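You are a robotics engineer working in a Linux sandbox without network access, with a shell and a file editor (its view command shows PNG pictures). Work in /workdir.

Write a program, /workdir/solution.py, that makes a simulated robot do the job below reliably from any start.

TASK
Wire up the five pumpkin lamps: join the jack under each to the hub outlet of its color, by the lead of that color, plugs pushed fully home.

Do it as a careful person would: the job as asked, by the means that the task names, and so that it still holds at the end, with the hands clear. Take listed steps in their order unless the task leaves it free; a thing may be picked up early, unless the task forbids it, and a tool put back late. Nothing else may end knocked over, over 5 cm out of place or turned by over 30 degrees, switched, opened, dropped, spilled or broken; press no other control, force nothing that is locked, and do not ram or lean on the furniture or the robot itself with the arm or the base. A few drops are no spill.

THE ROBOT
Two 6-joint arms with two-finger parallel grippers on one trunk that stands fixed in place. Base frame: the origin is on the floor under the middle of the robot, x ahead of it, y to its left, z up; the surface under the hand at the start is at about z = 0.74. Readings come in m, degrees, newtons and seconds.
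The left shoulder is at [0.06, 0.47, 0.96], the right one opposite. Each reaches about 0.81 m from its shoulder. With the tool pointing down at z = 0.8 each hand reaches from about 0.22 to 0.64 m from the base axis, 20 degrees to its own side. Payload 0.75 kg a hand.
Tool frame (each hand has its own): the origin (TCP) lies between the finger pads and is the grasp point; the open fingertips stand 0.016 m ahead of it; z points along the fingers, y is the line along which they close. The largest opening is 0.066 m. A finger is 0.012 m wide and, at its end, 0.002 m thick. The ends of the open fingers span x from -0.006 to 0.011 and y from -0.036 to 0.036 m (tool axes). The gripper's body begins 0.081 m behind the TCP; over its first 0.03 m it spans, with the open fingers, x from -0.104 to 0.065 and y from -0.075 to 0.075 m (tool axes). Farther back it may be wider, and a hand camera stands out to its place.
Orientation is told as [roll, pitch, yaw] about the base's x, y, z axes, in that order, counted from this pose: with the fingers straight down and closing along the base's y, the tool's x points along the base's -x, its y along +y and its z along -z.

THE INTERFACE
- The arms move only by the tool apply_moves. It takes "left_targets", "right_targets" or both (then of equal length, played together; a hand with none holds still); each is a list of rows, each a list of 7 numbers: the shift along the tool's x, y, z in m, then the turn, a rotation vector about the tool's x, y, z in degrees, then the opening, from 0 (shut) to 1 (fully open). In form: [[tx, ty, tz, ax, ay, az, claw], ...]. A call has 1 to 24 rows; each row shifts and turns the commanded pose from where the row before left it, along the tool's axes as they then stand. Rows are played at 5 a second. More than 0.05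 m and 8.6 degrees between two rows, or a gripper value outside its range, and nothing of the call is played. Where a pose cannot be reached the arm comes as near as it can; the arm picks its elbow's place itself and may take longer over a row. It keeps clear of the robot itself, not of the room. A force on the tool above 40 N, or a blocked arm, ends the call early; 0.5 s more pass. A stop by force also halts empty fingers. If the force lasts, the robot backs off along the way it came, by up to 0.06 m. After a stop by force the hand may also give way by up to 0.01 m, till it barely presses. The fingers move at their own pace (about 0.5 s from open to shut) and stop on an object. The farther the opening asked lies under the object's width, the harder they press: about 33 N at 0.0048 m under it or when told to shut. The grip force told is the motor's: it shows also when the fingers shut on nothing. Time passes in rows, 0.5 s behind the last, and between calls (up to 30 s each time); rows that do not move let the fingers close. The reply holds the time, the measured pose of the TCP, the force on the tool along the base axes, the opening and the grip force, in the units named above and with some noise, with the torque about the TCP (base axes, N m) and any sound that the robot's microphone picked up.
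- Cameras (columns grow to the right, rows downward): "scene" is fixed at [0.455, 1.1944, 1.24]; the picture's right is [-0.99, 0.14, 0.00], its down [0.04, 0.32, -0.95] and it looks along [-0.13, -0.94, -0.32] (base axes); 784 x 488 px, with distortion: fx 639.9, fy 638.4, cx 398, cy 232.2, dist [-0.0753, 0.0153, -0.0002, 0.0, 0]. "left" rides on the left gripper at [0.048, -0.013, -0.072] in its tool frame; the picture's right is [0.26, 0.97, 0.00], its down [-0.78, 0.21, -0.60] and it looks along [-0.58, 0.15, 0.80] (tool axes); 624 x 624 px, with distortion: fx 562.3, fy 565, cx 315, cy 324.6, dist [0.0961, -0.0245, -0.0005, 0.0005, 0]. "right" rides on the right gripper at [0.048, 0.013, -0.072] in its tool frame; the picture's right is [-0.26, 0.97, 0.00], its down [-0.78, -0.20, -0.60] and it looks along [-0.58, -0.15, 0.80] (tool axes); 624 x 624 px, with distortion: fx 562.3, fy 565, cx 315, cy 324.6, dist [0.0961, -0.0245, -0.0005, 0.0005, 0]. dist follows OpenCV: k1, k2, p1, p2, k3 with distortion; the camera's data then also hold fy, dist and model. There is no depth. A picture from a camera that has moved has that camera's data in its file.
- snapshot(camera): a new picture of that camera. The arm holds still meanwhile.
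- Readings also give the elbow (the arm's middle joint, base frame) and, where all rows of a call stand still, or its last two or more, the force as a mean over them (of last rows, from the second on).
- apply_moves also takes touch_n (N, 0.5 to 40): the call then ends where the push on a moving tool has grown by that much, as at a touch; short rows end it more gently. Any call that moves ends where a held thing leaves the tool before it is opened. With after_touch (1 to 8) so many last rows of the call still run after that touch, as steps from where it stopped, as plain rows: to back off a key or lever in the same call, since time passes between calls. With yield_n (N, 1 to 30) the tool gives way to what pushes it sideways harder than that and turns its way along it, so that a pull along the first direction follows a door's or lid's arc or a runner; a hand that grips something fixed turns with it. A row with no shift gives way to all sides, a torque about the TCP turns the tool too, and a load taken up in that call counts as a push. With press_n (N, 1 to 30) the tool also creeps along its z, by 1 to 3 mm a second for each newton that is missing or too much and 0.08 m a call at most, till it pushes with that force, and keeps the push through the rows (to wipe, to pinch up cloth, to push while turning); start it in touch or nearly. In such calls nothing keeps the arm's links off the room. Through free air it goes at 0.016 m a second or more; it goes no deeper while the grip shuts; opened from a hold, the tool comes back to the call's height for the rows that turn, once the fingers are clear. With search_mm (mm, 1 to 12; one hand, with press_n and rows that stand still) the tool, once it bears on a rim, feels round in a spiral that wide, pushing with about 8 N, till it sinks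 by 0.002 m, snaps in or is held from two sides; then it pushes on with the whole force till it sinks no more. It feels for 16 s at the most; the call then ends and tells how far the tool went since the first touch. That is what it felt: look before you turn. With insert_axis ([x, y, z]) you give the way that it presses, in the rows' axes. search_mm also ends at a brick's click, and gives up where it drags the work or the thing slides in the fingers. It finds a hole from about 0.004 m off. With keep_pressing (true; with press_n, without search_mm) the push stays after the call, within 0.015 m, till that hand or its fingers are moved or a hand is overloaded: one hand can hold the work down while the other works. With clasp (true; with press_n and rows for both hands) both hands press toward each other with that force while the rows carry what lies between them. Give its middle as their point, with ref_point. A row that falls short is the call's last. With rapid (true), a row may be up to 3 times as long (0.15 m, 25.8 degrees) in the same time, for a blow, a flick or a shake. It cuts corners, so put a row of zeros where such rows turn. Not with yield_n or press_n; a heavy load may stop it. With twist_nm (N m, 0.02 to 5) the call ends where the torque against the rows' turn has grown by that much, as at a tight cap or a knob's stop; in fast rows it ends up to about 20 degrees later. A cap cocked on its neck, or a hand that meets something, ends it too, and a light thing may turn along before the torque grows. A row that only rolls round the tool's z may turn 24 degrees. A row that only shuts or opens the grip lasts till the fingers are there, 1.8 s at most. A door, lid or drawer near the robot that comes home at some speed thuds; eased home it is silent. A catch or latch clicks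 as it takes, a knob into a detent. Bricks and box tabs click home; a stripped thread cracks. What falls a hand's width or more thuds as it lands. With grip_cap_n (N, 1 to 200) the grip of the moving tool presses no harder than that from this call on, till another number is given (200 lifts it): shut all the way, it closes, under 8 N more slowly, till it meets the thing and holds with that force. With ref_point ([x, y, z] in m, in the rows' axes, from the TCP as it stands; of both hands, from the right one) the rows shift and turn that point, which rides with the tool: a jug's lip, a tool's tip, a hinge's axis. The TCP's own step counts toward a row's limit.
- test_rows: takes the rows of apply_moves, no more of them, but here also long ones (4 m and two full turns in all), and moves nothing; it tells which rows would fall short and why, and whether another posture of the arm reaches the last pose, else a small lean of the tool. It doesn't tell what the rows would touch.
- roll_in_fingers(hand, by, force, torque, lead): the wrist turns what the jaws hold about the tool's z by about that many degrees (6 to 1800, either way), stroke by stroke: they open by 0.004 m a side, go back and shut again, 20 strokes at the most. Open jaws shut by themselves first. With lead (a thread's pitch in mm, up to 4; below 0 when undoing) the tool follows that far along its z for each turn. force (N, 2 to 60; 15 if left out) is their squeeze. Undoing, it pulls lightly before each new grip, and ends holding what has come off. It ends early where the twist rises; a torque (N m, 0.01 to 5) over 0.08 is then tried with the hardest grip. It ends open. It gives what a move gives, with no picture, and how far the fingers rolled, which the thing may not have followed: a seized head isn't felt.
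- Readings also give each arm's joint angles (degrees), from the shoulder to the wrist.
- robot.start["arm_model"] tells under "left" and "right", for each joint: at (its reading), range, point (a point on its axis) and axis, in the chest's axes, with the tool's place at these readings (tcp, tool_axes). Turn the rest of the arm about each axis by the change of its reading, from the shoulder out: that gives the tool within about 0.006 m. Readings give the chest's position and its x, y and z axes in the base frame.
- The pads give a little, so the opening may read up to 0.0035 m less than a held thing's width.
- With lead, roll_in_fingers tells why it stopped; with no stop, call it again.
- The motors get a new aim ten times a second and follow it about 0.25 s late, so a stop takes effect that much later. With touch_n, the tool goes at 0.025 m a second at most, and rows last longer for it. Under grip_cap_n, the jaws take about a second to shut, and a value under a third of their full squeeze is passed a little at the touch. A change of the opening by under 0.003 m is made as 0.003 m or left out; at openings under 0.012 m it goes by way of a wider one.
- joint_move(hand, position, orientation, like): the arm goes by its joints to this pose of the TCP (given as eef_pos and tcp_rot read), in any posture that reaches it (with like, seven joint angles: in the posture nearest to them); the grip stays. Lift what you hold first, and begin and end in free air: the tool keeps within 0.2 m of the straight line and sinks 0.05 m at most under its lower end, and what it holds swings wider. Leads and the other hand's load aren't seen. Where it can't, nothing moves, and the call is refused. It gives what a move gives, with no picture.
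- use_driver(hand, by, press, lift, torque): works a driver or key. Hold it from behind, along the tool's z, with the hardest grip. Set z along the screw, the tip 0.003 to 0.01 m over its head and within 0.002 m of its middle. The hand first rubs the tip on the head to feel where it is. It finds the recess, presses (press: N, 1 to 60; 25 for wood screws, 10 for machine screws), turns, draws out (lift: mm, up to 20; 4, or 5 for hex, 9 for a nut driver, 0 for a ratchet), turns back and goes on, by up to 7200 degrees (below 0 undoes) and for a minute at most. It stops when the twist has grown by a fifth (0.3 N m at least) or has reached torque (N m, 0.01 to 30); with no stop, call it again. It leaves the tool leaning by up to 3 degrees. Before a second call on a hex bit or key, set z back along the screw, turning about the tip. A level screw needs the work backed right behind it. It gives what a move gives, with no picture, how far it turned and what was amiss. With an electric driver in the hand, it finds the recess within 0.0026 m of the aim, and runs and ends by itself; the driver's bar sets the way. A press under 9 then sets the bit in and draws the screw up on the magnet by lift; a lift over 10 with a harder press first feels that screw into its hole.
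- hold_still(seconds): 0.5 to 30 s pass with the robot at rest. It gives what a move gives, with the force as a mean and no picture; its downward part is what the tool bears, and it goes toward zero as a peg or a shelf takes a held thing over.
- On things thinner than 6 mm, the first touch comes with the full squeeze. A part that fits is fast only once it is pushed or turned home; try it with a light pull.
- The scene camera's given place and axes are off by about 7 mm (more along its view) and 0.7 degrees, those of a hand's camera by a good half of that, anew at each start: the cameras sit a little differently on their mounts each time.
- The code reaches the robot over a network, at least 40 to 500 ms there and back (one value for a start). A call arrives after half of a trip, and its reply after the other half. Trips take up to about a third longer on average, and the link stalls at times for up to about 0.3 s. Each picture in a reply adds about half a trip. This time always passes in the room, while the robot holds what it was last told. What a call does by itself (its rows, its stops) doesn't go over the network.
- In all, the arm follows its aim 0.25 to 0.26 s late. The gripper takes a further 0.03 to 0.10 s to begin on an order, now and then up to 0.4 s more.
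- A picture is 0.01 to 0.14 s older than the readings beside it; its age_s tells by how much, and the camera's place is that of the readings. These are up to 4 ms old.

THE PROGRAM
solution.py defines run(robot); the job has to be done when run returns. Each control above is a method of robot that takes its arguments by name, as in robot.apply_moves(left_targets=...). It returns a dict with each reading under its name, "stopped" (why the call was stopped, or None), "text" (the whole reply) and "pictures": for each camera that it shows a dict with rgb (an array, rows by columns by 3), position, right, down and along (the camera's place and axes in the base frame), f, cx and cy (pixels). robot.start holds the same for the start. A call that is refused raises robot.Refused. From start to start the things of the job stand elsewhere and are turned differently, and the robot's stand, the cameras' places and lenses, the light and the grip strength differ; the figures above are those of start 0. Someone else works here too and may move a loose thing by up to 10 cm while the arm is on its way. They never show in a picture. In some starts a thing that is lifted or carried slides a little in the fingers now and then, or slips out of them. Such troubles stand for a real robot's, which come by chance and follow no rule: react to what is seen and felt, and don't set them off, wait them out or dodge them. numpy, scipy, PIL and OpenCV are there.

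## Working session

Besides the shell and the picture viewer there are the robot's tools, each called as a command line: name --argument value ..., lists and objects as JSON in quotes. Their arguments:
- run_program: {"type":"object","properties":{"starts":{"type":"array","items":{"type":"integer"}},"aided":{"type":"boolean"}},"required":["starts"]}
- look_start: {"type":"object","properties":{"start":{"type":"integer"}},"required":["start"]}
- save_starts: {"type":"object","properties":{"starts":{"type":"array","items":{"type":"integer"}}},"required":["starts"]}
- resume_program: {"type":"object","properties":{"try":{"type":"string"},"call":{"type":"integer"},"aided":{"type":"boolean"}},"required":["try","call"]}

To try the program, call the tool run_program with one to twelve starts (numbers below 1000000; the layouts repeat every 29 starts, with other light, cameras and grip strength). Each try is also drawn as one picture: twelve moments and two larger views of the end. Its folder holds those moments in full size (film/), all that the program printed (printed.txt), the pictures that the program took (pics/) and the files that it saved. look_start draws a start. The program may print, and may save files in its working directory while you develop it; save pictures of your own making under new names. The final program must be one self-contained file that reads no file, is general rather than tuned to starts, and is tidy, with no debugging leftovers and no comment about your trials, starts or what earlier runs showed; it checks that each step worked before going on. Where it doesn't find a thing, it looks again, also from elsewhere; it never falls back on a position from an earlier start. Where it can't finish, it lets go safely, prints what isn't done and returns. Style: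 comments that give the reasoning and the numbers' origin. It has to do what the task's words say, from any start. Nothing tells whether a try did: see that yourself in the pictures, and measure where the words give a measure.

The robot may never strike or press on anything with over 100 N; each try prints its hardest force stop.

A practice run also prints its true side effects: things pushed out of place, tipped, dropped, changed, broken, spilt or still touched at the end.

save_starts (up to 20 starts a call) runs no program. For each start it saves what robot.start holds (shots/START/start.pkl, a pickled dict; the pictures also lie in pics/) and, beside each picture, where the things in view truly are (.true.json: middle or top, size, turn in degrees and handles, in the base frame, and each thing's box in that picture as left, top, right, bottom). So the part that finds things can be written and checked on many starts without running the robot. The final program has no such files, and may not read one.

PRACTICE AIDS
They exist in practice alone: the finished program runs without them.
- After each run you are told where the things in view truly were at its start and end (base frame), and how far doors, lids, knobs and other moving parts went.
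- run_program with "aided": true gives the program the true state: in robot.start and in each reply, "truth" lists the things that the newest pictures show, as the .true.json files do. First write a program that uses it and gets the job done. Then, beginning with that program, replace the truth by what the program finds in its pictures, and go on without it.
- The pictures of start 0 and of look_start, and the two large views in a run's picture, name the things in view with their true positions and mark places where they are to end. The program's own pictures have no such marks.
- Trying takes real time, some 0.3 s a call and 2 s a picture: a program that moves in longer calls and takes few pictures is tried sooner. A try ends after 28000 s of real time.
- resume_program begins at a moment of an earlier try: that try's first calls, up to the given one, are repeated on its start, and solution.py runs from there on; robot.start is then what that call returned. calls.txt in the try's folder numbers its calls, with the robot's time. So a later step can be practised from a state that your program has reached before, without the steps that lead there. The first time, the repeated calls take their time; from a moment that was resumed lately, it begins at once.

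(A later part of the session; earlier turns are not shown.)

```bash
cd /workdir && wc -l src/*.py && cat build.py && cat src/10_base.py src/20_plug.py
```

```text
   375 src/10_base.py
   222 src/20_plug.py
   214 src/25_close.py
   133 src/30_arm.py
    59 src/35_room.py
   218 src/40_survey.py
   135 src/45_table.py
   153 src/50_hand.py
   536 src/60_work.py
  2045 total
"""build.py            dev build;   build.py final   tidy build;   build.py STATE.pkl [code]   resume build"""
import glob,sys
src=''.join(open(f).read() for f in sorted(glob.glob('/workdir/src/*.py')))
if sys.argv[1:]==['final']:
    src=''.join(l for l in src.splitlines(True) if not l.rstrip().endswith('#dbg'))
else:
    src+='\n'+open('/workdir/dev/dbg.py').read()
    if sys.argv[1:]:
        code=sys.argv[2] if sys.argv[2:] else 'job.work()'
        src+='\ndef run(robot):\n    robot=Spy(robot);job=unmark(%r,robot)\n'%('/workdir/'+sys.argv[1])+''.join('    '+l+'\n' for l in code.split('\n'))
compile(src,'solution.py','exec');open('/workdir/solution.py','w').write(src)
import numpy as np
import cv2
from scipy.ndimage import map_coordinates
from scipy.optimize import linear_sum_assignment
from scipy.sparse.csgraph import connected_components, dijkstra
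from scipy.spatial import cKDTree

HANDS = ("left", "right")
SIDE = {"left": 1, "right": -1}
EX, EY, EZ = np.eye(3)
rad = np.radians

TABLE_Z = 0.74
RING_R = 0.013
# Ring middles in the frame of the fixture (origin: the hub's middle outlet, x into the holes):
# five outlets at a pitch of 48 mm, and five jacks at 130 mm, 59 mm behind and 54 mm above them.
SLOTS = np.array([[0, 0.048 * i, 0] for i in range(-2, 3)]
                 + [[0.0594, 0.130 * i, 0.0543] for i in range(-2, 3)])
OUTLET_Z = TABLE_Z + 0.030


# ---------------------------------------------------------------- geometry

def unit(v):
    return v / (np.linalg.norm(v, axis=-1, keepdims=True) + 1e-15)


def turn(v):
    """Rotation matrix of a rotation vector."""
    return cv2.Rodrigues(np.asarray(v, float))[0]


def turn_of(R):
    """Rotation vector of a rotation matrix."""
    v = np.array([R[2, 1] - R[1, 2], R[0, 2] - R[2, 0], R[1, 0] - R[0, 1]]) / 2
    s, c = np.linalg.norm(v), (np.trace(R) - 1) / 2
    if s < 1e-4:
        return v if c > 0 else cv2.Rodrigues(R)[0].ravel()
    return v / s * np.arctan2(s, c)


def rot_x(a):
    c, s = np.cos(a), np.sin(a)
    return np.array([[1, 0, 0], [0, c, -s], [0, s, c]])


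def rot_y(a):
    c, s = np.cos(a), np.sin(a)
    return np.array([[c, 0, s], [0, 1, 0], [-s, 0, c]])


def rot_z(a):
    c, s = np.cos(a), np.sin(a)
    return np.array([[c, -s, 0], [s, c, 0], [0, 0, 1]])


def pose(p, R=np.eye(3)):
    M = np.eye(4)
    M[:3, :3], M[:3, 3] = R, p
    return M


def inverse(M):
    return pose(-M[:3, 3] @ M[:3, :3], M[:3, :3].T)


def apply(M, points):
    return np.asarray(points) @ M[:3, :3].T + M[:3, 3]


def shifted(M, d):
    return pose(M[:3, 3] + d, M[:3, :3])


def nearest_rotation(A):
    u, _, vt = np.linalg.svd(A)
    return u @ vt


def angle_between(a, b):
    return np.arctan2(np.linalg.norm(np.cross(a, b)), a @ b)


DOWN = np.diag([-1.0, 1.0, -1.0])  # the tool's axes at roll = pitch = yaw = 0


def hand_axes(yaw, tilt, lean=0.0):
    """Tool axes facing along yaw, the wrist tilted back by tilt and leaned to the right by lean."""
    return rot_z(yaw) @ rot_x(lean) @ rot_y(-tilt) @ DOWN


def lattice(*axes):
    return np.stack(np.meshgrid(*axes), -1).reshape(-1, len(axes))


def solve(residual, x, step, rounds):
    """Gauss-Newton with Cauchy weights; residual(x) gives (errors, width of the weight for each)."""
    x = np.array(x, float)
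    for _ in range(rounds):
        e, width = residual(x)
        J = np.stack([residual(x + d)[0] - e for d in np.eye(len(x)) * step], 1) / step
        w = 1 / (1 + (e / width) ** 2)
        x -= np.linalg.solve(J.T @ (J * w[:, None]) + 1e-6 * np.eye(len(x)), J.T @ (e * w))
    return x


class Chain:
    """Closed-form kinematics of one arm (waist, shoulder, elbow, spherical wrist), from its arm_model."""

    def __init__(self, start, hand):
        model = start["arm_model"][hand]
        chest = np.array(start["chest position"])
        point = np.array(model["point"]) + chest
        self.tool_at_start = pose(np.array(model["tcp"]) + chest, nearest_rotation(np.array(model["tool_axes"]).T))
        self.sign = np.sign(model["axis"][0][2])
        self.shoulder = point[1]
        at = rad(model["at"])
        self.upper = (rot_z(self.sign * at[0]) @ rot_y(at[1])).T @ (point[3] - point[1]) * [1, 0, 1]
        self.fore = np.linalg.norm(point[5] - point[3])
        self.hand = np.linalg.norm(self.tool_at_start[:3, 3] - point[5])
        self.range = rad(model["range"])[[0, 1, 3, 4, 5, 6]]  # the model's third joint is a dummy

    def forward(self, q):
        R = rot_z(self.sign * q[0]) @ rot_y(q[1])
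        p = self.shoulder + R @ self.upper
        R = R @ rot_y(q[2])
        p = p + R[:, 2] * self.fore
        R = R @ rot_z(self.sign * q[3]) @ rot_y(q[4]) @ rot_z(self.sign * q[5])
        return pose(p + R[:, 2] * self.hand, R)

    def backward(self, M):
        """Joint angles with the elbow up and the wrist bent down, or None out of reach."""
        w = M[:3, 3] - M[:3, 2] * self.hand - self.shoulder
        a, kink = np.linalg.norm(self.upper), np.arctan2(self.upper[0], self.upper[2])
        c = (w @ w - a * a - self.fore ** 2) / (2 * a * self.fore)
        if abs(c) > 1:
            return None
        bend = np.arccos(c)
        waist = np.arctan2(w[1], w[0])
        lift = np.arctan2(np.hypot(w[0], w[1]), w[2]) - np.arctan2(self.fore * np.sin(bend), a + self.fore * c)
        W = (rot_z(waist) @ rot_y(lift + bend)).T @ M[:3, :3]
        return np.array([self.sign * waist, lift - kink, bend + kink, self.sign * np.arctan2(W[1, 2], W[0, 2]),
                         np.arccos(np.clip(W[2, 2], -1, 1)), self.sign * np.arctan2(W[2, 1], -W[2, 0])])


# ---------------------------------------------------------------- pictures

class Picture:
    """A camera's picture with its lens model; `told` is the camera's pose by the readings."""

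    def __init__(self, data):
        self.rgb = np.ascontiguousarray(data["rgb"], np.float32)
        self.K = np.array([[data["f"], 0, data["cx"]], [0, data.get("fy", data["f"]), data["cy"]], [0, 0, 1.0]])
        self.dist = np.array(data.get("dist", np.zeros(5)), float)
        self.told = pose(data["position"], nearest_rotation(np.array([data["right"], data["down"], data["along"]]).T))

    def project(self, points, camera):
        c = (np.asarray(points) - camera[:3, 3]) @ camera[:3, :3]
        z = np.maximum(c[..., 2], 1e-3)
        x, y = c[..., 0] / z, c[..., 1] / z
        r = np.minimum(x * x + y * y, 1.5)  # the lens polynomial folds back far outside the picture
        k1, k2, p1, p2, k3 = self.dist
        g = 1 + r * (k1 + r * (k2 + r * k3))
        u, v = x * g + 2 * p1 * x * y + p2 * (r + 2 * x * x), y * g + p1 * (r + 2 * y * y) + 2 * p2 * x * y
        return np.stack([self.K[0, 0] * u + self.K[0, 2], self.K[1, 1] * v + self.K[1, 2]], -1)

    def rays(self, pixels):
        """Camera-frame rays with z = 1."""
        n = cv2.undistortPoints(np.asarray(pixels, float).reshape(-1, 1, 2), self.K, self.dist)[:, 0]
        return np.c_[n, np.ones(len(n))]

    def inside(self, pixels, margin=2):
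        h, w = self.rgb.shape[:2]
        u, v = pixels[..., 0], pixels[..., 1]
        return (u >= margin) & (v >= margin) & (u < w - 1 - margin) & (v < h - 1 - margin)


def sample(image, pixels):
    at = [pixels[..., 1], pixels[..., 0]]
    if image.ndim == 2:
        return map_coordinates(image, at, order=1, mode="nearest")
    return np.stack([sample(image[..., k], pixels) for k in range(image.shape[2])], -1)


def strongest_fall(profiles, steps):
    """Place (to a fraction of a step) and steepness of the sharpest drop in each row."""
    slope = cv2.GaussianBlur(-np.gradient(profiles, axis=1).astype(np.float32), (9, 1), 1.6)
    i, k = np.arange(len(slope)), np.clip(slope.argmax(1), 1, len(steps) - 2)
    a, b, c = slope[i, k - 1], slope[i, k], slope[i, k + 1]
    part = np.clip((a - c) / np.minimum(2 * (a - 2 * b + c), -1e-6), -1, 1)
    return steps[k] + part * (steps[1] - steps[0]), b


AROUND = np.linspace(0, 2 * np.pi, 48, endpoint=False)
RING = RING_R * np.stack([0 * AROUND, np.cos(AROUND), np.sin(AROUND)], 1)


def ellipse_points(ellipse, t, scale=1.0):
    (cx, cy), (a, b), tilt = ellipse
    x, y, c, s = a / 2 * np.cos(t) * scale, b / 2 * np.sin(t) * scale, np.cos(rad(tilt)), np.sin(rad(tilt))
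    return np.stack([cx + x * c - y * s, cy + x * s + y * c], -1)


def ellipse_misfit(ellipse, points):
    centre, (a, b), tilt = ellipse
    x, y = ((points - centre) @ rot_z(rad(tilt))[:2, :2]).T
    return np.abs(1 - 1 / np.maximum(np.hypot(2 * x / a, 2 * y / b), 1e-6)) * np.hypot(x, y)


def middle_and_size(outline):
    """Centroid and equal-area radius of closed outlines, shape (..., n, 2)."""
    x, y = outline[..., 0], outline[..., 1]
    x1, y1 = np.roll(x, -1, -1), np.roll(y, -1, -1)
    cross = x * y1 - x1 * y
    area = cross.sum(-1) / 2
    return np.stack([((x + x1) * cross).sum(-1) / 6 / area, ((y + y1) * cross).sum(-1) / 6 / area,
                     np.sqrt(np.abs(area) / np.pi)], -1)


def colour_name(rgb):
    """By hue and saturation; the bounds lie midway between the five paints."""
    hue, saturation, _ = cv2.cvtColor(np.float32([[rgb]]) / 255, cv2.COLOR_RGB2HSV)[0, 0]
    if saturation < 0.33:
        return "white"
    return "orange" if hue < 35 or hue > 345 else "yellow" if hue < 70 else "green" if hue < 180 else "purple"


def find_rings(pic):
    """Whole rings: evenly coloured ellipses with a dark hole. Gives (colour, middle and size on the plane z = 1)."""
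    smooth = cv2.GaussianBlur(pic.rgb, (0, 0), 0.9)
    found, middles = [], []
    for channel in range(3):
        for level in 22 * 1.23 ** np.arange(10):
            mask = (smooth[..., channel] > level).astype(np.uint8)
            outlines, tree = cv2.findContours(mask, cv2.RETR_CCOMP, cv2.CHAIN_APPROX_NONE)
            for i, outline in enumerate(outlines):
                if not 40 < len(outline) < 900 or tree[0, i, 3] >= 0 or tree[0, i, 2] < 0:
                    continue
                e = cv2.fitEllipse(outline)
                if min(e[1]) < 10 or ellipse_misfit(e, outline[:, 0]).mean() > 0.6:
                    continue
                if any(np.hypot(*np.subtract(e[0], m)) < 6 for m in middles):
                    continue
                paint = sample(smooth, ellipse_points(e, AROUND[:, None], np.array([0.5, 0.65, 0.8]))).reshape(-1, 3)
                colour = np.median(paint, 0)
                hole = sample(smooth, ellipse_points(e, AROUND, 0.08)).max(-1).min()
                if hole > 0.75 * colour.max() or np.percentile(np.abs(paint - colour).max(1), 85) > 0.2 * colour.max() + 4:
                    continue
                # The edge lies where the colour is half way between the paint and its ground.
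                rim = ellipse_points(e, AROUND)
                out = unit(np.roll(rim, -1, 0) - np.roll(rim, 1, 0))[:, ::-1] * [1, -1]
                steps = np.linspace(-3.5, 3.5, 15)
                across = sample(pic.rgb, rim[:, None] + out[:, None] * steps[:, None])
                ground = across[:, -2:].mean(1, keepdims=True)
                gap = across[:, :2].mean(1, keepdims=True) - ground
                share = np.clip(((across - ground) * gap).sum(-1) / ((gap ** 2).sum(-1) + 1e-6), -0.2, 1.2)
                rim = rim + out * (steps[0] + (share[:, 1:] + share[:, :-1]).sum(1) * 0.25)[:, None]
                e = cv2.fitEllipse(rim.astype(np.float32))
                if pic.inside(rim, 3).all() and np.percentile(ellipse_misfit(e, rim), 90) < 0.6:
                    middles.append(e[0])
                    found.append((colour_name(colour), middle_and_size(pic.rays(ellipse_points(e, AROUND))[:, :2])))
    return found


# Three straight edges of a finger's outline as its hand's camera sees it (back, tip, front), in the
# tool frame, y counted outward from half the opening. Triangulated from pictures at several openings.
FINGER_EDGES = 1e-3 * np.array([[[13.5, 13.25, -10], [8.3, 1.98, 16]],
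                                [[8.3, -0.08, 16], [-1.5, -0.14, 16]],
                                [[-1.5, -0.14, 16], [-10.8, 2.44, -10]]])


def finger_outline(pic, mount, width):
    """Pixels along both fingers' edges, and the normals that point off the fingers."""
    share = np.linspace(0.1, 0.9, 10)[:, None]
    points, normals = [], []
    for side in (-1, 1):
        for a, b in (FINGER_EDGES + [0, width / 2, 0]) * [1, side, 1]:
            p = pic.project(a + share * (b - a), mount)
            points.append(p)
            normals.append(np.tile(unit(p[-1] - p[0])[::-1] * [-side, side], (len(p), 1)))
    return np.vstack(points), np.vstack(normals)


def remounted(mount, change):
    return pose(mount[:3, 3] + change[:3], mount[:3, :3] @ turn(change[3:]))


MOUNT_SPREAD = np.array([0.004] * 3 + [0.005] * 3)  # about half of 7 mm and 0.7 degrees, as specified


def find_finger_edges(pic, mount, width):
    """The dark fingers against the table tell how the camera really sits. Gives edge points and normals."""
    grey = pic.rgb.mean(-1)
    points, normals = finger_outline(pic, mount, width)

    def contrast(change):
        p = finger_outline(pic, remounted(mount, change), width)[0]
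        return (sample(grey, p + 7 * normals) - sample(grey, p - 7 * normals)).sum()

    grid = np.arange(-0.014, 0.0141, 0.002)
    change = max((np.r_[mount[:3, :3] @ [a, b, c], 0, 0, 0] for a in grid for b in grid for c in grid[1::4]), key=contrast)
    for reach in (14, 9, 5, 3):
        points, normals = finger_outline(pic, remounted(mount, change), width)
        steps = np.arange(-reach, reach + 0.1, 0.5)
        offset, steep = strongest_fall(-sample(grey, points[:, None] + normals[:, None] * steps[:, None]), steps)
        edges, good = points + normals * offset[:, None], (steep > 3) & pic.inside(points, 5)

        def residual(x):
            e = ((finger_outline(pic, remounted(mount, x), width)[0] - edges) * normals).sum(1)[good]
            return np.r_[e, x / MOUNT_SPREAD], np.r_[np.full(len(e), reach / 5), np.full(6, 1e3)]

        change = solve(residual, change, 1e-6, 3)
    good[good] = np.abs(residual(change)[0][:-6]) < 1
    return (edges, normals * good[:, None]) if good.mean() > 0.7 else None


class Calibration:
    """What lies between an arm's readings and the room: joint offsets, a shift of its base, the camera's seat."""

    # Expected sizes: the readings are told to be off by some millimetres and 2 to 6 degrees, mostly at the wrist.
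    SPREAD = np.r_[rad([1, 0.5, 0.5, 3, 1.5, 3]), 0.005, 0.005, 0.002, MOUNT_SPREAD]

    def __init__(self, start, hand):
        self.chain = Chain(start, hand)
        self.told_mount = inverse(self.chain.tool_at_start) @ Picture(start["pictures"][hand]).told
        self.x = np.zeros(15)
        self.finger_views = []
        self.ring_views = []

    def mount(self, x=None):
        return remounted(self.told_mount, (self.x if x is None else x)[9:])

    def tool(self, q, x=None):
        x = self.x if x is None else x
        return shifted(self.chain.forward(q + x[:6]), x[6:9])

    def camera(self, q, x=None):
        return self.tool(q, x) @ self.mount(x)

    def joints(self, M):
        """The readings at which the tool truly has the pose M."""
        q = self.chain.backward(shifted(M, -self.x[6:9]))
        return None if q is None else q - self.x[:6]

    def joints_of(self, pic):
        return self.chain.backward(pic.told @ inverse(self.told_mount))

    def errors(self, x, fixture):
        """Misfit of everything this arm's camera has seen, in units of about a pixel."""
        e = [np.zeros(0)]
        for pic, width, edges, normals in self.finger_views:
            e.append(((finger_outline(pic, self.mount(x), width)[0] - edges) * normals).sum(1))
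        for q, slots, seen in self.ring_views:
            c = apply(inverse(self.camera(q, x)) @ fixture, SLOTS[slots, None] + RING)
            # Sizes are measured five times finer than the arm repeats its place.
            e.append(((middle_and_size(c[..., :2] / c[..., 2:]) - seen) * 560 * [1, 1, 5]).ravel())
        return np.concatenate(e)


def fixture_pose(f):
    return pose([f[0], f[1], OUTLET_Z], rot_z(f[2]))


def adjust(calibrations, fixture, widths):
    """Fit both arms and the fixture's place (x, y, yaw) to all views together."""
    def residual(x):
        e = np.concatenate([c.errors(x[15 * i:15 * i + 15], fixture_pose(x[30:])) for i, c in enumerate(calibrations)])
        prior = np.r_[x[:30] / np.tile(Calibration.SPREAD, 2), (x[30:] - fixture) / [0.1, 0.1, 0.1]]
        return np.r_[e, prior], np.r_[np.full(len(e), width), np.full(33, 1e3)]

    x = np.r_[calibrations[0].x, calibrations[1].x, fixture]
    for width in widths:
        x = solve(residual, x, 1e-6, 1)
    calibrations[0].x, calibrations[1].x = x[:15], x[15:30]
    return x[30:]


# ---------------------------------------------------------------- plugs in pictures

COLOURS = ("white", "yellow", "purple", "orange", "green")
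# A plug along its axis, counted from the barrel's front face, measured in calibrated pictures.
PIN_L, PIN_R = 0.010, 0.00275
BARREL_L, BARREL_R = 0.026, 0.006
TAIL_L, TAIL_R = 0.036, (0.0042, 0.0026)
CORD_L, CORD_R = 0.49, 0.0018
LYING_Z = TABLE_Z + BARREL_R


def tints(rgb):
    """log R/G, log B/G and log G: the first two don't change in a shadow."""
    log = np.log(rgb + 3)
    return np.stack([log[..., 0] - log[..., 1], log[..., 2] - log[..., 1], log[..., 1]], -1)


def table_tint(pic, before=None):
    """The bare wood's tint, against which the paints are judged whatever the light and the camera's cast."""
    t = tints(cv2.resize(pic.rgb, None, fx=1 / 6, fy=1 / 6, interpolation=cv2.INTER_AREA)).reshape(-1, 3)
    usual, slack = ([0.18, -0.31], 0.15) if before is None else (before[:2], 0.08)
    t = t[(np.abs(t[:, :2] - usual) < slack).all(1)]
    if len(t):
        t = t[t[:, 2] > np.percentile(t[:, 2], 90) - 0.6]
    return np.median(t, 0) if len(t) > 800 or (before is None and len(t)) else before


def paint_masks(pic, table):
    """For each colour, how much each pixel looks like it (0 to 1). Relative to the wood, the paints' tints are
    green (-0.6, -0.2), orange (0.5, -0.7), yellow (0, -0.75), purple (0.3, 0.9) and white (-0.12, 0.21)."""
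    red, blue, light = np.moveaxis(tints(cv2.GaussianBlur(pic.rgb, (0, 0), 1.0)) - np.float32(table), -1, 0)

    def over(x, level, soft):
        return np.clip((x - level) / soft + 0.5, 0, 1)

    return {
        "green": over(-red, 0.32, 0.25) * over(-blue, -0.15, 0.1) * over(light, -1.9, 0.4),
        "orange": over(red, 0.3, 0.16) * over(-blue, 0.2, 0.25) * over(light, -1.6, 0.4),
        "yellow": over(-blue, 0.42, 0.3) * over(-np.abs(red - 0.02), -0.22, 0.1) * over(light, -1.1, 0.4),
        "purple": over(blue, 0.5, 0.3) * over(red, 0.05, 0.1) * over(light, -2.2, 0.4),
        "white": (over(blue - 0.6 * red, 0.14, 0.12) * over(-blue, -0.45, 0.1) * over(-np.abs(red + 0.1), -0.16, 0.08)
                  * over(light, -0.65, 0.3)),
    }


def direction(yaw, pitch=0.0):
    return np.array([np.cos(yaw) * np.cos(pitch), np.sin(yaw) * np.cos(pitch), np.sin(pitch)])


def plug_frame(face, axis, eye):
    """x along the plug, z toward the eye."""
    side = unit(np.cross(eye - face, axis))
    return pose(face, np.stack([axis, side, np.cross(axis, side)], 1))


def plug_edges(eye):
    """The painted body's visible edges in the plug's frame: points, their directions, and which of them are on
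    the silhouette."""
    def ring(s, r, a):
        return np.stack([s + 0 * a, r * np.sin(a), r * np.cos(a)], 1)

    graze = np.arccos(min(BARREL_R / max(eye[2], 1e-6), 1))
    points, along = [], []
    for a in (-graze, graze):
        s = np.r_[np.linspace(-BARREL_L + 0.002, -0.001, 12), np.linspace(-BARREL_L - 0.001, -TAIL_L + 0.001, 6)]
        points.append(ring(s, np.interp(s, [-TAIL_L, -BARREL_L, -BARREL_L + 1e-4], [*TAIL_R[::-1], BARREL_R]), a + 0 * s))
        along.append(np.tile(-np.sign(a) * EX, (len(s), 1)))
    # An end that faces away shows its upper rim against the ground, one that faces the eye its lower rim; from
    # behind, the upper rims of the tail show as well.
    rims = [(0, BARREL_R, 1, 14, eye[0] < 0), (-BARREL_L + 0.0004, BARREL_R - 0.0003, -1, 14, eye[0] > -BARREL_L),
            (-TAIL_L, TAIL_R[1], -1, 8, eye[0] > -TAIL_L)]
    if eye[0] < -TAIL_L:
        rims += [(-BARREL_L, TAIL_R[0], -1, 8, True), (-TAIL_L, TAIL_R[1], -1, 8, True)]
    for s, r, out, n, upper in rims:
        a = np.linspace(-1.3, 1.3, n) + (0 if upper else np.pi)
        points.append(ring(s, r, a))
        along.append(np.stack([0 * a, np.cos(a), -np.sin(a)], 1) * out * (1 if upper else -1))
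    points, along = np.vstack(points), np.vstack(along)
    steps = np.linspace(-0.02, 0.02, 41)
    near = points[:, None] + unit(points - eye)[:, None] * steps[:, None]
    body = np.interp(near[..., 0], [-0.06, -TAIL_L, -TAIL_L + 1e-4, -BARREL_L, -BARREL_L + 1e-4, -1e-4, 0],
                     [CORD_R + 0.001, CORD_R + 0.001, TAIL_R[1], TAIL_R[0], BARREL_R, BARREL_R, 0])
    outside = np.hypot(near[..., 1], near[..., 2]) > body - 0.0005
    shown = outside[:, steps < 0].all(1)
    return points[shown], along[shown], outside.all(1)[shown]


def edge_pixels(pic, camera, frame, points, along):
    """Where edge points show in the picture, and the edge's normals there (outward on the silhouette)."""
    pixels = pic.project(apply(frame, points), camera)
    return pixels, unit(pic.project(apply(frame, points + 1e-4 * along), camera) - pixels)[:, ::-1] * [-1, 1]


def plug_outline(eye):
    points, along, outer = plug_edges(eye)
    return points[outer], along[outer]


def resting_height(pitch):
    """Height of the barrel's middle where a plug touches the table with its pin, a rim or its tail. A springy
    cord can hold the tail up, so that the plug stands on its pin."""
    s, r = np.array([PIN_L, 0, -BARREL_L, -TAIL_L]) + BARREL_L / 2, np.array([PIN_R, BARREL_R, BARREL_R, TAIL_R[1]])
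    return TABLE_Z + (r * np.cos(pitch) - s * np.sin(pitch)).max()


class Plug:
    """A plug: the middle of its barrel's front face, the way its pin points, and where it was seen from."""

    def __init__(self, colour, face, axis, score=1.0, eye=None):
        self.colour, self.face, self.axis, self.score = colour, face, axis, score
        self.eye = face + EZ if eye is None else eye
        self.middle, self.tail = face - axis * BARREL_L / 2, face - axis * TAIL_L
        self.yaw, self.pitch = np.arctan2(axis[1], axis[0]), np.arcsin(axis[2])
        self.clear = self.middle[2] - resting_height(self.pitch)

    def varied(self, x):
        """(face, axis) with the plug moved along and across, raised, turned and pitched by x. It keeps its distance
        from the table as it pitches, and rises along the line of sight, which one picture leaves open."""
        axis = direction(self.yaw + x[3], self.pitch + x[4])
        rise = x[2] + resting_height(self.pitch + x[4]) - resting_height(self.pitch)
        sight = self.eye - self.middle
        return self.middle + rot_z(self.yaw)[:, :2] @ x[:2] + sight / sight[2] * rise + axis * BARREL_L / 2, axis


def fit_paint(pic, camera, mask, plug, hidden, spread):
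    """Move the plug's silhouette onto the edges of its paint. Its score is the share of them that was found."""
    eye, x = camera[:3, 3], np.zeros(5)
    wide = 0.003 * pic.K[0, 0] / np.linalg.norm(plug.middle - eye)
    for reach in (max(wide, 5), max(wide / 2, 4), 3, 3):
        frame = plug_frame(*plug.varied(x), eye)
        points, along = plug_outline(apply(inverse(frame), eye))
        pixels, normals = edge_pixels(pic, camera, frame, points, along)
        steps = np.arange(-reach, reach + 0.1, 0.5)
        offset, steep = strongest_fall(sample(mask, pixels[:, None] + normals[:, None] * steps[:, None]), steps)
        edges = pixels + normals * offset[:, None]
        open_view = pic.inside(pixels) & (sample(hidden, pixels) < 0.5)
        good = (steep > 0.03) & pic.inside(edges) & open_view
        if reach <= 3:
            # The mask tells which edge is the plug's; the picture itself tells its place more finely.
            fine = np.arange(-2.5, 2.6, 0.5)
            rgb = sample(pic.rgb, edges[:, None] + normals[:, None] * fine[:, None])
            gap = unit(rgb[:, :2].mean(1) - rgb[:, -2:].mean(1))
            edges += normals * strongest_fall((rgb * gap[:, None]).sum(-1), fine)[0][:, None]

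        def residual(y):
            e = ((pic.project(apply(plug_frame(*plug.varied(y), eye), points), camera) - edges) * normals).sum(1)[good]
            return np.r_[e, y / spread], np.r_[np.full(len(e), max(reach / 4, 0.7)), np.full(5, 3.0)]

        x = solve(residual, x, 1e-6, 3)
    hits = (np.abs(residual(x)[0][:-5]) < 1.3).sum()
    return Plug(plug.colour, *plug.varied(x), hits / (0.3 * open_view.sum() + 0.7 * max(len(points), 1)), eye)


def on_plane(pic, camera, pixels, z):
    d = pic.rays(pixels) @ camera[:3, :3].T
    depth = (z - camera[2, 3]) / np.minimum(d[:, 2], -1e-3)
    return camera[:3, 3] + d * depth[:, None], depth


def outline_contrast(pic, camera, mask, face, axis, shifts):
    """Paint just inside less paint just outside of a plug's silhouette, for each shift of the plug."""
    frame = plug_frame(face, axis, camera[:3, 3])
    points, along = plug_outline(apply(inverse(frame), camera[:3, 3]))
    pixels, normals = edge_pixels(pic, camera, frame, points, along)
    normals *= 0.0017 * pic.K[0, 0] / np.linalg.norm(face - camera[:3, 3])
    cord = pic.project(face - axis * (TAIL_L + np.array([[0.001], [0.003], [0.005]])), camera)
    ahead = pic.project(face + axis * (PIN_L + np.array([[0.003], [0.005], [0.007]])), camera)
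    moves = (pic.project(face + shifts, camera) - pic.project(face, camera))[:, None]

    def paint(p):
        p = np.clip(p + moves + 0.5, 0, np.array(mask.shape[::-1]) - 1).astype(int)
        return mask[p[..., 1], p[..., 0]].mean(1)

    return paint(pixels - normals) - paint(pixels + normals) + 0.1 * (paint(cord) - paint(ahead))


def plug_at(pic, camera, colour, mask, pixel, hidden):
    """The plug whose barrel covers the pixel, or None. Most lie level, so a pitched one has to fit clearly better."""
    fits = []
    for pitch in rad([0, -30, -55]):
        spot, best = on_plane(pic, camera, pixel, resting_height(pitch))[0][0], (0.4, None, None)
        for yaw in rad(np.arange(0, 360, 10)):
            axis = direction(yaw, pitch)
            face = spot + axis * BARREL_L / 2
            shifts = lattice(np.arange(-11, 12, 2), [-1.5, 0, 1.5]) / 1000 @ rot_z(yaw)[:, :2].T
            contrast = outline_contrast(pic, camera, mask, face, axis, shifts)
            if contrast.max() > best[0]:
                best = (contrast.max(), face + shifts[contrast.argmax()], axis)
        if best[1] is not None:
            spread = np.array([0.02, 0.02, 0.004, 0.5, 0.3] if pitch else [0.02, 0.02, 0.0003, 0.5, 0.03])
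            fits.append(fit_paint(pic, camera, mask, Plug(colour, *best[1:], eye=camera[:3, 3]), hidden, spread))
            fits[-1].score -= 0.12 * (pitch != 0)
            if fits[-1].score > 0.8:
                break
    return max((plug for plug in fits if plug.score > 0.5), key=lambda plug: plug.score, default=None)


def find_plugs(pic, camera, masks, may_lie_at, hidden):
    """Plugs on the table: spots of paint as thick as a barrel, to which the model is then fitted."""
    plugs = []
    for colour, mask in masks.items():
        # Gloss may pale a stripe along the barrel, so narrow gaps are closed.
        solid = cv2.morphologyEx(np.uint8(mask > 0.5), cv2.MORPH_CLOSE, cv2.getStructuringElement(cv2.MORPH_ELLIPSE, (5, 5)))
        thick = cv2.distanceTransform(np.pad(solid, 1), cv2.DIST_L2, 5)[1:-1, 1:-1]
        v, u = np.nonzero((thick >= cv2.dilate(thick, np.ones((7, 7)))) & (thick > 4))
        if not len(u):
            continue
        spots, depth = on_plane(pic, camera, np.c_[u, v], LYING_Z)
        ratio = thick[v, u] * depth / (pic.K[0, 0] * BARREL_R)
        tried = []
        for i in np.argsort(-ratio):
            if (0.6 < ratio[i] < 1.6 and may_lie_at(spots[i]) and len(tried) <= 10
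                    and all(np.linalg.norm(spots[i] - p) > 0.012 for p in tried)):
                plug = plug_at(pic, camera, colour, mask, [u[i], v[i]], hidden)
                tried.append(spots[i])
                if plug is not None:
                    plugs.append(plug)
                    tried.append(plug.middle)
    plugs.sort(key=lambda p: -p.score)
    return [p for i, p in enumerate(plugs) if all(np.linalg.norm(p.middle - o.middle) > 0.009 for o in plugs[:i])]
```

```bash
cd /workdir && cat src/25_close.py src/30_arm.py
```

```text
# ---------------------------------------------------------------- close views past the fingers

def finger_mask(pic, mount, width, margin=3):
    """1 where a finger fills the picture: the wedge between its back and front edges."""
    mask = np.zeros(pic.rgb.shape[:2], np.uint8)
    (back, tip_back), _, (tip_front, front) = FINGER_EDGES
    share = np.linspace(0, 1.9, 12)[:, None]
    edge = np.vstack([(tip_back + share * (back - tip_back))[::-1], tip_front + share * (front - tip_front)])
    for side in (-1, 1):
        p = pic.project((edge + [0, width / 2, 0]) * [1, side, 1], mount)
        far = [p[-1] + 9 * (p[-1] - p[-3]), [312 + 3000 * side, 3000], p[0] + 9 * (p[0] - p[2])]
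        cv2.fillPoly(mask, [np.int32(np.vstack([p, far]))], 1)
    return cv2.dilate(mask, np.ones((2 * margin + 1,) * 2, np.uint8))


def plug_mask(pic, camera, face, axis, margin=0.001):
    """1 where a plug and the first stretch of its cord show."""
    mask = np.zeros(pic.rgb.shape[:2], np.uint8)
    frame = plug_frame(face, axis, camera[:3, 3])
    for a, b, r in ((0, PIN_L, PIN_R), (-BARREL_L, 0, BARREL_R), (-TAIL_L - 0.02, -BARREL_L, TAIL_R[0])):
        rims = np.vstack([RING * (r + margin) / RING_R + [s, 0, 0] for s in (a - margin, b + margin)])
        cv2.fillPoly(mask, [cv2.convexHull(np.int32(pic.project(apply(frame, rims), camera)))], 1)
    return mask


HOLE_R = 0.0032  # the dark middle of a ring


def fit_rings(pic, camera, fixture, hidden, slots):
    """The shift of the fixture (in its own axes, some 4 mm at most) that lays the visible arcs of these slots' rings
    and holes on their edges in the picture. Gives the shift, and the number of edge points that agree."""
    smooth = cv2.GaussianBlur(pic.rgb, (0, 0), 0.7)
    outer = np.tile(np.repeat([True, False], len(RING)), len(slots))
    radial = np.tile(RING / RING_R, (2 * len(slots), 1))
    points = np.repeat(SLOTS[slots], 2 * len(RING), 0) + radial * np.where(outer, RING_R, HOLE_R)[:, None]
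    eye = inverse(fixture) @ camera
    x = np.zeros(3)
    for reach in (14, 8, 4, 3):
        pixels = pic.project(points + x, eye)
        tangent = unit(pic.project(points + x + 1e-4 * np.cross(EX, radial), eye) - pixels + 1e-9)
        normals = tangent[:, ::-1] * [-1, 1]
        normals *= np.sign((normals * (pic.project(points + x + 1e-4 * radial, eye) - pixels)).sum(1))[:, None]
        steps = np.arange(-reach, reach + 0.1, 0.5)
        across = sample(smooth, pixels[:, None] + normals[:, None] * steps[:, None])
        if reach > 5:
            # A ring is lighter than its ground, and its hole darker than the ring, in the strongest channel at least.
            profiles = np.log(across.max(-1) + 8) * np.where(outer, 1, -1)[:, None]
        else:
            # That finds an edge up to a pixel off, by the paint's colour; the plain blend of its two sides doesn't.
            sides = across[:, :2].mean(1, keepdims=True) - across[:, -2:].mean(1, keepdims=True)
            profiles = (across * unit(sides + 1e-9)).sum(-1) / (across.mean((1, 2))[:, None] + 8)
        offset, steep = strongest_fall(profiles, steps)
        edges = pixels + normals * offset[:, None]
        good = ((steep > 0.03) & pic.inside(edges, 3) & (sample(hidden, edges) == 0) & (sample(hidden, pixels) == 0)
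                & ((points - eye[:3, 3]) @ eye[:3, 2] > 0.05) & (outer | (reach < 10)))

        def residual(y):
            e = ((pic.project(points[good] + y, eye) - edges[good]) * normals[good]).sum(1)
            return np.r_[e, y / 0.004], np.r_[np.full(len(e), max(reach / 5, 0.7)), np.full(3, 1e3)]

        x = solve(residual, x, 1e-6, 4)
    return x, (np.abs(residual(x)[0][:-3]) < 1.5).sum()


def edge_strength(pic):
    """For 8 directions of the normal, how much each pixel looks like a sharp edge in any colour (0 to 1).
    Close up, shade and the light thrown back by the table spoil the paints' tints, but not their edges."""
    light = np.log(cv2.GaussianBlur(pic.rgb, (0, 0), 1.2) + 25)
    du, dv = (cv2.Sobel(light, cv2.CV_32F, *order, scale=1 / 8) for order in ((1, 0), (0, 1)))
    layers = []
    for a in np.arange(8) * np.pi / 8:
        c, s = np.float32([np.cos(a), np.sin(a)])
        across = np.linalg.norm(du * c + dv * s, axis=2) - np.linalg.norm(dv * c - du * s, axis=2)
        layers.append(np.clip(across / 0.04, 0, 1))
    return np.array(layers)


def fit_close(pic, camera, place, turns, slides, spread, covered):
    """Lay the plug's model, place(x) -> (face, axis), on the picture's edges. Each of the values `turns` of x is
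    tried with all `slides`, which only shift the plug, and the best few are refined. x is kept near 0 by its
    spread; covered(points) tells which points something may hide. Gives x and the share of edges that was found."""
    eye, size = camera[:3, 3], np.array(pic.rgb.shape[1::-1])
    smooth = cv2.GaussianBlur(pic.rgb, (0, 0), 0.8)
    rough = np.array([cv2.GaussianBlur(cv2.dilate(layer, np.ones((3, 3))), (0, 0), 2) for layer in edge_strength(pic)])

    def model(x):
        frame = plug_frame(*place(x), eye)
        points, along, _ = plug_edges(apply(inverse(frame), eye))
        pixels, normals = edge_pixels(pic, camera, frame, points, along)
        shown = ~covered(apply(frame, points)) & pic.inside(pixels, 4)
        return points[shown], pixels[shown], normals[shown], shown.sum() / max(len(shown), 1)

    def unlikely(x):
        return 0.004 * ((x / spread) ** 2).sum(-1)

    def slid(x):
        _, pixels, normals, share = model(x)
        face = place(x)[0]
        shifts = slides[:, :3] @ [place(x + step)[0] - face for step in np.eye(5)[:3]]
        moves = pic.project(face + shifts, camera) - pic.project(face, camera)
        u, v = np.moveaxis(np.clip(pixels + moves[:, None] + 0.5, 0, size - 1).astype(int), -1, 0)
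        layer = np.round(np.arctan2(normals[:, 1], normals[:, 0]) * 8 / np.pi).astype(int) % 8
        merit = rough[layer, v, u].sum(1) / max(len(pixels), 1) * min(share / 0.6, 1) - unlikely(x + slides)
        return merit.max(), x + slides[merit.argmax()]

    def refine(x):
        for reach in (7, 5, 3, 3):
            points, pixels, normals, share = model(x)
            if share < 0.3:
                return x, 0.0
            steps = np.arange(-reach - 1, reach + 1.1, 0.5)
            line = pixels[:, None] + normals[:, None] * steps[:, None]
            beside = (normals[:, ::-1] * [-1, 1])[:, None]
            profiles = np.mean([sample(smooth, line + beside * k) for k in (-1.5, 0, 1.5)], 0)
            sharp = np.linalg.norm(np.gradient(profiles, 0.5, axis=1) / (profiles.mean(1, keepdims=True) + 25), axis=2)
            peak = (sharp[:, 1:-1] >= sharp[:, :-2]) & (sharp[:, 1:-1] >= sharp[:, 2:])
            i, k = np.arange(len(sharp)), 1 + (peak * np.sqrt(sharp[:, 1:-1]) * np.exp(-(steps[1:-1] / reach) ** 2)).argmax(1)
            a, b, c = sharp[i, k - 1], sharp[i, k], sharp[i, k + 1]
            edges = pixels + normals * (steps[k] + 0.5 * (a - c) / np.minimum(2 * (a - 2 * b + c), -1e-9))[:, None]
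            weight = np.clip(b / 0.02 - 0.6, 0, 1) * peak.any(1)  # grain alone reaches about 0.012 a pixel

            def residual(y):
                e = ((pic.project(apply(plug_frame(*place(y), eye), points), camera) - edges) * normals).sum(1)
                return np.r_[np.clip(e, -20, 20) * weight, y / spread], np.r_[np.full(len(e), reach / 2.5), np.full(5, 3.0)]

            x = solve(residual, x, 1e-6, 3)
        return x, (weight * (np.abs(residual(x)[0][:-5]) < 1.6)).mean() * min(share / 0.6, 1)

    starts = sorted(map(slid, turns), key=lambda start: -start[0])
    return max((refine(x) for _, x in starts[:8]), key=lambda fit: fit[1] - unlikely(fit[0]))


def fit_loose(pic, camera, plug, hidden):
    """A plug measured from close by. It was known to about 3 mm across the line of sight; only if it isn't found
    so are other heights and pitches searched, and the other way round, and those have to fit clearly better."""
    def fit(guess, heights, yaws, pitches, spread):
        span = np.linspace(-2.4, 2.4, 21) * spread[0]
        x, score = fit_close(pic, camera, guess.varied, lattice(0, 0, heights, rad(yaws), pitches), lattice(span, span, 0, 0, 0),
                             np.array(spread), lambda points: sample(hidden, pic.project(points, camera)) > 0)
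        return Plug(plug.colour, *guess.varied(x), score, camera[:3, 3])

    near = fit(plug, [0, 0.002], [-6, 0, 6], rad([-4, 0, 4]), [0.003, 0.003, 0.0012, 0.1, 0.04])
    if near.score > 0.85:
        return near
    back = -direction(plug.yaw)
    others = [fit(plug, np.array([0, 0.007, 0.015, 0.025]) - plug.clear, np.arange(-18, 19, 6),
                  rad(np.arange(-70, 21, 5)) - plug.pitch, [0.003, 0.003, 0.008, 0.15, 0.4]),
              fit(Plug(plug.colour, np.r_[plug.middle[:2], LYING_Z] + back * BARREL_L / 2, back, eye=plug.eye),
                  [0, 0.002], np.arange(-18, 19, 6), 0, [0.005, 0.005, 0.0012, 0.15, 0.04])]
    return max([near, *others], key=lambda p: p.score + 0.08 * (p is near))


def shown_colour(pic, camera, plug, table):
    """The paint that clearly covers the barrel in the picture, or None in too much shade or gloss."""
    frame = plug_frame(plug.middle, plug.axis, camera[:3, 3])
    pixels = pic.project(apply(frame, lattice(np.linspace(-0.01, 0.01, 9), np.linspace(-0.004, 0.004, 5), 0)), camera)
    return next((colour for colour, mask in paint_masks(pic, table).items() if sample(mask, pixels).mean() > 0.7), None)


PINCH_Z = 0.0145  # the fingers lean inward, so they bear on a barrel just behind their ends


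def held_pose(face, axis):
    """A held plug's frame in the tool's: x along the pin, y across the jaws, z toward the wrist."""
    y = unit(EY - axis * axis[1]) * -np.sign(axis[0])
    return pose(face, np.stack([axis, y, np.cross(axis, y)], 1))


def behind_fingers(points, eye, width):
    """Which points of the tool's frame a finger hides from the eye. Its inner face slopes outward by 1 in 11."""
    x, y, z = np.moveaxis(points[:, None] + (eye - points)[:, None] * np.linspace(0.02, 0.7, 35)[:, None], -1, 0)
    low, high, outer = (np.interp(z, FINGER[:, 0], FINGER[:, k]) for k in (1, 2, 3))
    out = np.abs(y) - width / 2
    return ((z < FINGER[-1, 0]) & (x > low) & (x < high) & (out > (FINGER[-1, 0] - z) / 11) & (out < outer)).any(1)


def fit_held(pic, mount, width, held):
    """Where the plug now sits in the fingers, starting from `held`. Between the fingertips it can slide and pivot
    about the line of the pinch, so those are searched widely. Gives (pose, score)."""
    face, (axis, side, up) = held[:3, 3], held[:3, :3].T
    lever = np.clip((face - [0.003, 0, PINCH_Z]) @ axis, 0.003, BARREL_L)

    def place(x):
        turned = turn(side * x[3] + up * x[4]) @ axis
        return face - axis * lever + side * x[1] + up * x[2] + turned * (lever + x[0]), turned

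    turns = lattice(np.arange(-8, 9, 4) / 1000, 0, 0, rad(np.arange(-30, 31, 2.5)), 0)
    slides = lattice([-0.001, 0.001], 0, np.arange(-4, 5.1, 0.5) / 1000, 0, 0)
    x, score = fit_close(pic, mount, place, turns, slides, np.array([0.004, 0.0006, 0.002, 0.15, 0.02]),
                         lambda points: behind_fingers(points, mount[:3, 3], width))
    return held_pose(*place(x)), score


def fit_seated(pic, camera, jack, hidden):
    """A plug whose pin is in the jack: (how far its face stands off the panel, score). It can slide along the hole,
    and tilt a little about the hole's mouth. A tilt toward the camera looks just like a slide, so that is held fast."""
    frame = plug_frame(jack[:3, 3], jack[:3, 0], camera[:3, 3])

    def place(x):
        axis = frame[:3, :3] @ direction(x[3], x[4])
        return apply(jack, [0, x[1], x[2]]) - axis * x[0], axis

    x, score = fit_close(pic, camera, place, lattice(0, 0, 0, rad(np.arange(-9, 10, 3)), 0), lattice(np.arange(-1, 9.1, 0.5) / 1000, 0, 0, 0, 0),
                         np.array([0.005, 0.0002, 0.0002, 0.06, 0.012]), lambda points: sample(hidden, pic.project(points, camera)) > 0)
    fit_seated.axis = place(x)[1]  #dbg
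    return x[0], score


def hole_shows(pic, camera, jack):
    """Whether the ring is bare: its middle is then much darker than its paint all round."""
    middle, paint = (sample(pic.rgb.max(-1), pic.project(apply(jack, RING * share), camera)) for share in (0.1, 0.65))
    return np.median(middle) < 0.7 * np.percentile(paint, 25)


# ---------------------------------------------------------------- moving an arm

FULL_OPENING = 0.066
# Half the width of each joint's dead band: how far its command must lead before friction lets it move.
DEAD_BAND = rad([0.33, 0.72, 0.5, 0.22, 0.22, 0.3])
# The joints' ranges less a margin; also the elbow stays 30 degrees from straight and the wrist 15 from its
# singular line, where small steps of the tool need large ones of the joints.
Q_MIN, Q_MAX = rad([-120, -95, 41, -160, 15, -168]), rad([120, 67, 160, 160, 121, 168])


class Setback(Exception):
    """A step didn't work; the hand is made free and the work is planned anew."""


class NoWay(Setback):
    """A move wasn't begun, as it would come too near something."""


TROUBLES = (Setback, ValueError, cv2.error)  # the last two come from a fit that a picture gives no hold


class Arm:
    """Moves one arm to true poses. `aim` follows the robot's commanded pose, `lead` where in its dead band each
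    joint's command stands."""

    def __init__(self, robot, hand):
        self.robot, self.hand, self.side = robot, hand, SIDE[hand]
        self.cal = Calibration(robot.start, hand)
        self.chain = self.cal.chain
        self.opening = FULL_OPENING
        self.table = None
        self.heard_pop = False  # the sound of a plug that is pulled out
        self.read(robot.start)
        self.aim, self.lead = self.q.copy(), np.zeros(6)

    def read(self, reply):
        roll, pitch, yaw = rad(reply[self.hand + "_tcp_rot"])
        told = pose(reply[self.hand + "_eef_pos"], rot_z(yaw) @ rot_y(pitch) @ rot_x(roll) @ DOWN)
        self.q = self.chain.backward(told)
        if self.q is None:
            self.q = rad(reply[self.hand + "_joint angles"])[[0, 1, 3, 4, 5, 6]]
        self.width = reply[self.hand + "_width"]
        self.force = np.array(reply[self.hand + "_contact_force"])
        self.text = reply.get("text", "")
        self.heard_pop |= "pop" in self.text

    @property
    def tool(self):
        return self.cal.tool(self.q)

    def reach(self, M, slack=0.0):
        """Joint angles for the true pose M, or None if they come too near a limit."""
        q = self.cal.joints(M)
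        return q if q is not None and (q > Q_MIN - slack).all() and (q < Q_MAX + slack).all() else None

    def jacobian(self, point):
        """Shift of a point of the tool, and the tool's turn, for each joint."""
        now, nudged = self.tool, [self.cal.tool(self.q + d) for d in np.eye(6) * 1e-6]
        return np.array([np.r_[apply(M, point) - apply(now, point), turn_of(M[:3, :3] @ now[:3, :3].T)]
                         for M in nudged]).T / 1e-6

    def play(self, aims):
        """Send the joint aims as rows."""
        aims, rows = [self.aim, *aims], []
        while len(rows) < len(aims) - 1:
            a, b = aims[len(rows):len(rows) + 2]
            step = inverse(self.chain.forward(a)) @ self.chain.forward(b)
            row = np.r_[step[:3, 3], np.degrees(turn_of(step[:3, :3])), self.opening / FULL_OPENING]
            if np.linalg.norm(row[:3]) > 0.049 or np.linalg.norm(row[3:6]) > 8.5:  # the limits of a row
                aims.insert(len(rows) + 1, (a + b) / 2)
            else:
                rows.append(row.tolist())
        for i in range(0, len(rows), 24):
            before = self.q
            try:
                reply = self.robot.apply_moves(**{self.hand + "_targets": rows[i:i + 24]})
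            except self.robot.Refused as why:
                raise Setback(f"a move of the {self.hand} arm was refused: {why}") from None
            self.read(reply)
            odd(self)  #dbg
            if reply["stopped"]:
                self.aim, self.lead = self.q.copy(), np.zeros(6)
                raise Setback(f"the {self.hand} arm was stopped: {reply['stopped']}")
            aim = aims[min(i + 24, len(rows))]
            self.lead = np.clip(self.lead + (aim - self.aim) - (self.q - before), -DEAD_BAND, DEAD_BAND)
            self.aim = aim

    def between(self, qa, qb, step):
        """Joint angles that take the TCP straight from qa to qb. The hand turns as in a joint move, which is
        always the way round that the wrist allows."""
        marks = [self.chain.forward(qa + (qb - qa) * t) for t in np.linspace(0, 1, 5)]
        a, b = marks[0][:3, 3], marks[-1][:3, 3]
        swing = sum(np.linalg.norm(turn_of(M[:3, :3].T @ N[:3, :3])) for M, N in zip(marks, marks[1:]))
        n = int(np.ceil(max(np.linalg.norm(b - a) / step, swing / rad(7), 1)))
        path = []
        for t in np.arange(1, n + 1) / n:
            q = qa + (qb - qa) * t
            straight = self.chain.backward(pose(a + (b - a) * t, self.chain.forward(q)[:3, :3]))
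            path.append(q if straight is None else straight)
        return path

    def go(self, *targets, step=0.035):
        """Through true poses. The command leads each joint by its dead band, the way it last has to go."""
        goals = [self.reach(M, rad(6)) for M in targets]
        if any(goal is None for goal in goals):
            raise Setback(f"out of the {self.hand} arm's reach")
        # A free arm is never farther from its command than friction and sag allow.
        self.aim = self.q + np.clip(self.aim - self.q, -rad(3), rad(3))
        offset = self.aim - self.q - self.lead
        aims, last, lead = [self.aim], self.q, self.lead
        for goal in goals:
            way = goal - last
            share = np.clip(np.abs(way) / rad(0.12), 0, 1)
            lead = lead + share * (np.sign(way) * DEAD_BAND - lead)
            aims += self.between(aims[-1], goal + offset + lead, step)
            last = goal
        self.play(aims[1:])

    def grip(self, opening):
        self.opening = opening
        self.play([self.aim] * 2)

    def look(self):
        """A picture, and the camera's true pose. The pause first lets the arm come to rest."""
        self.play([self.aim])
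        pic = Picture(self.robot.snapshot(camera=self.hand)["pictures"][self.hand])
        pic.q = self.cal.joints_of(pic)
        if pic.q is None:
            pic.q = self.q
        self.table = table_tint(pic, self.table)
        return pic, self.cal.camera(pic.q)
```

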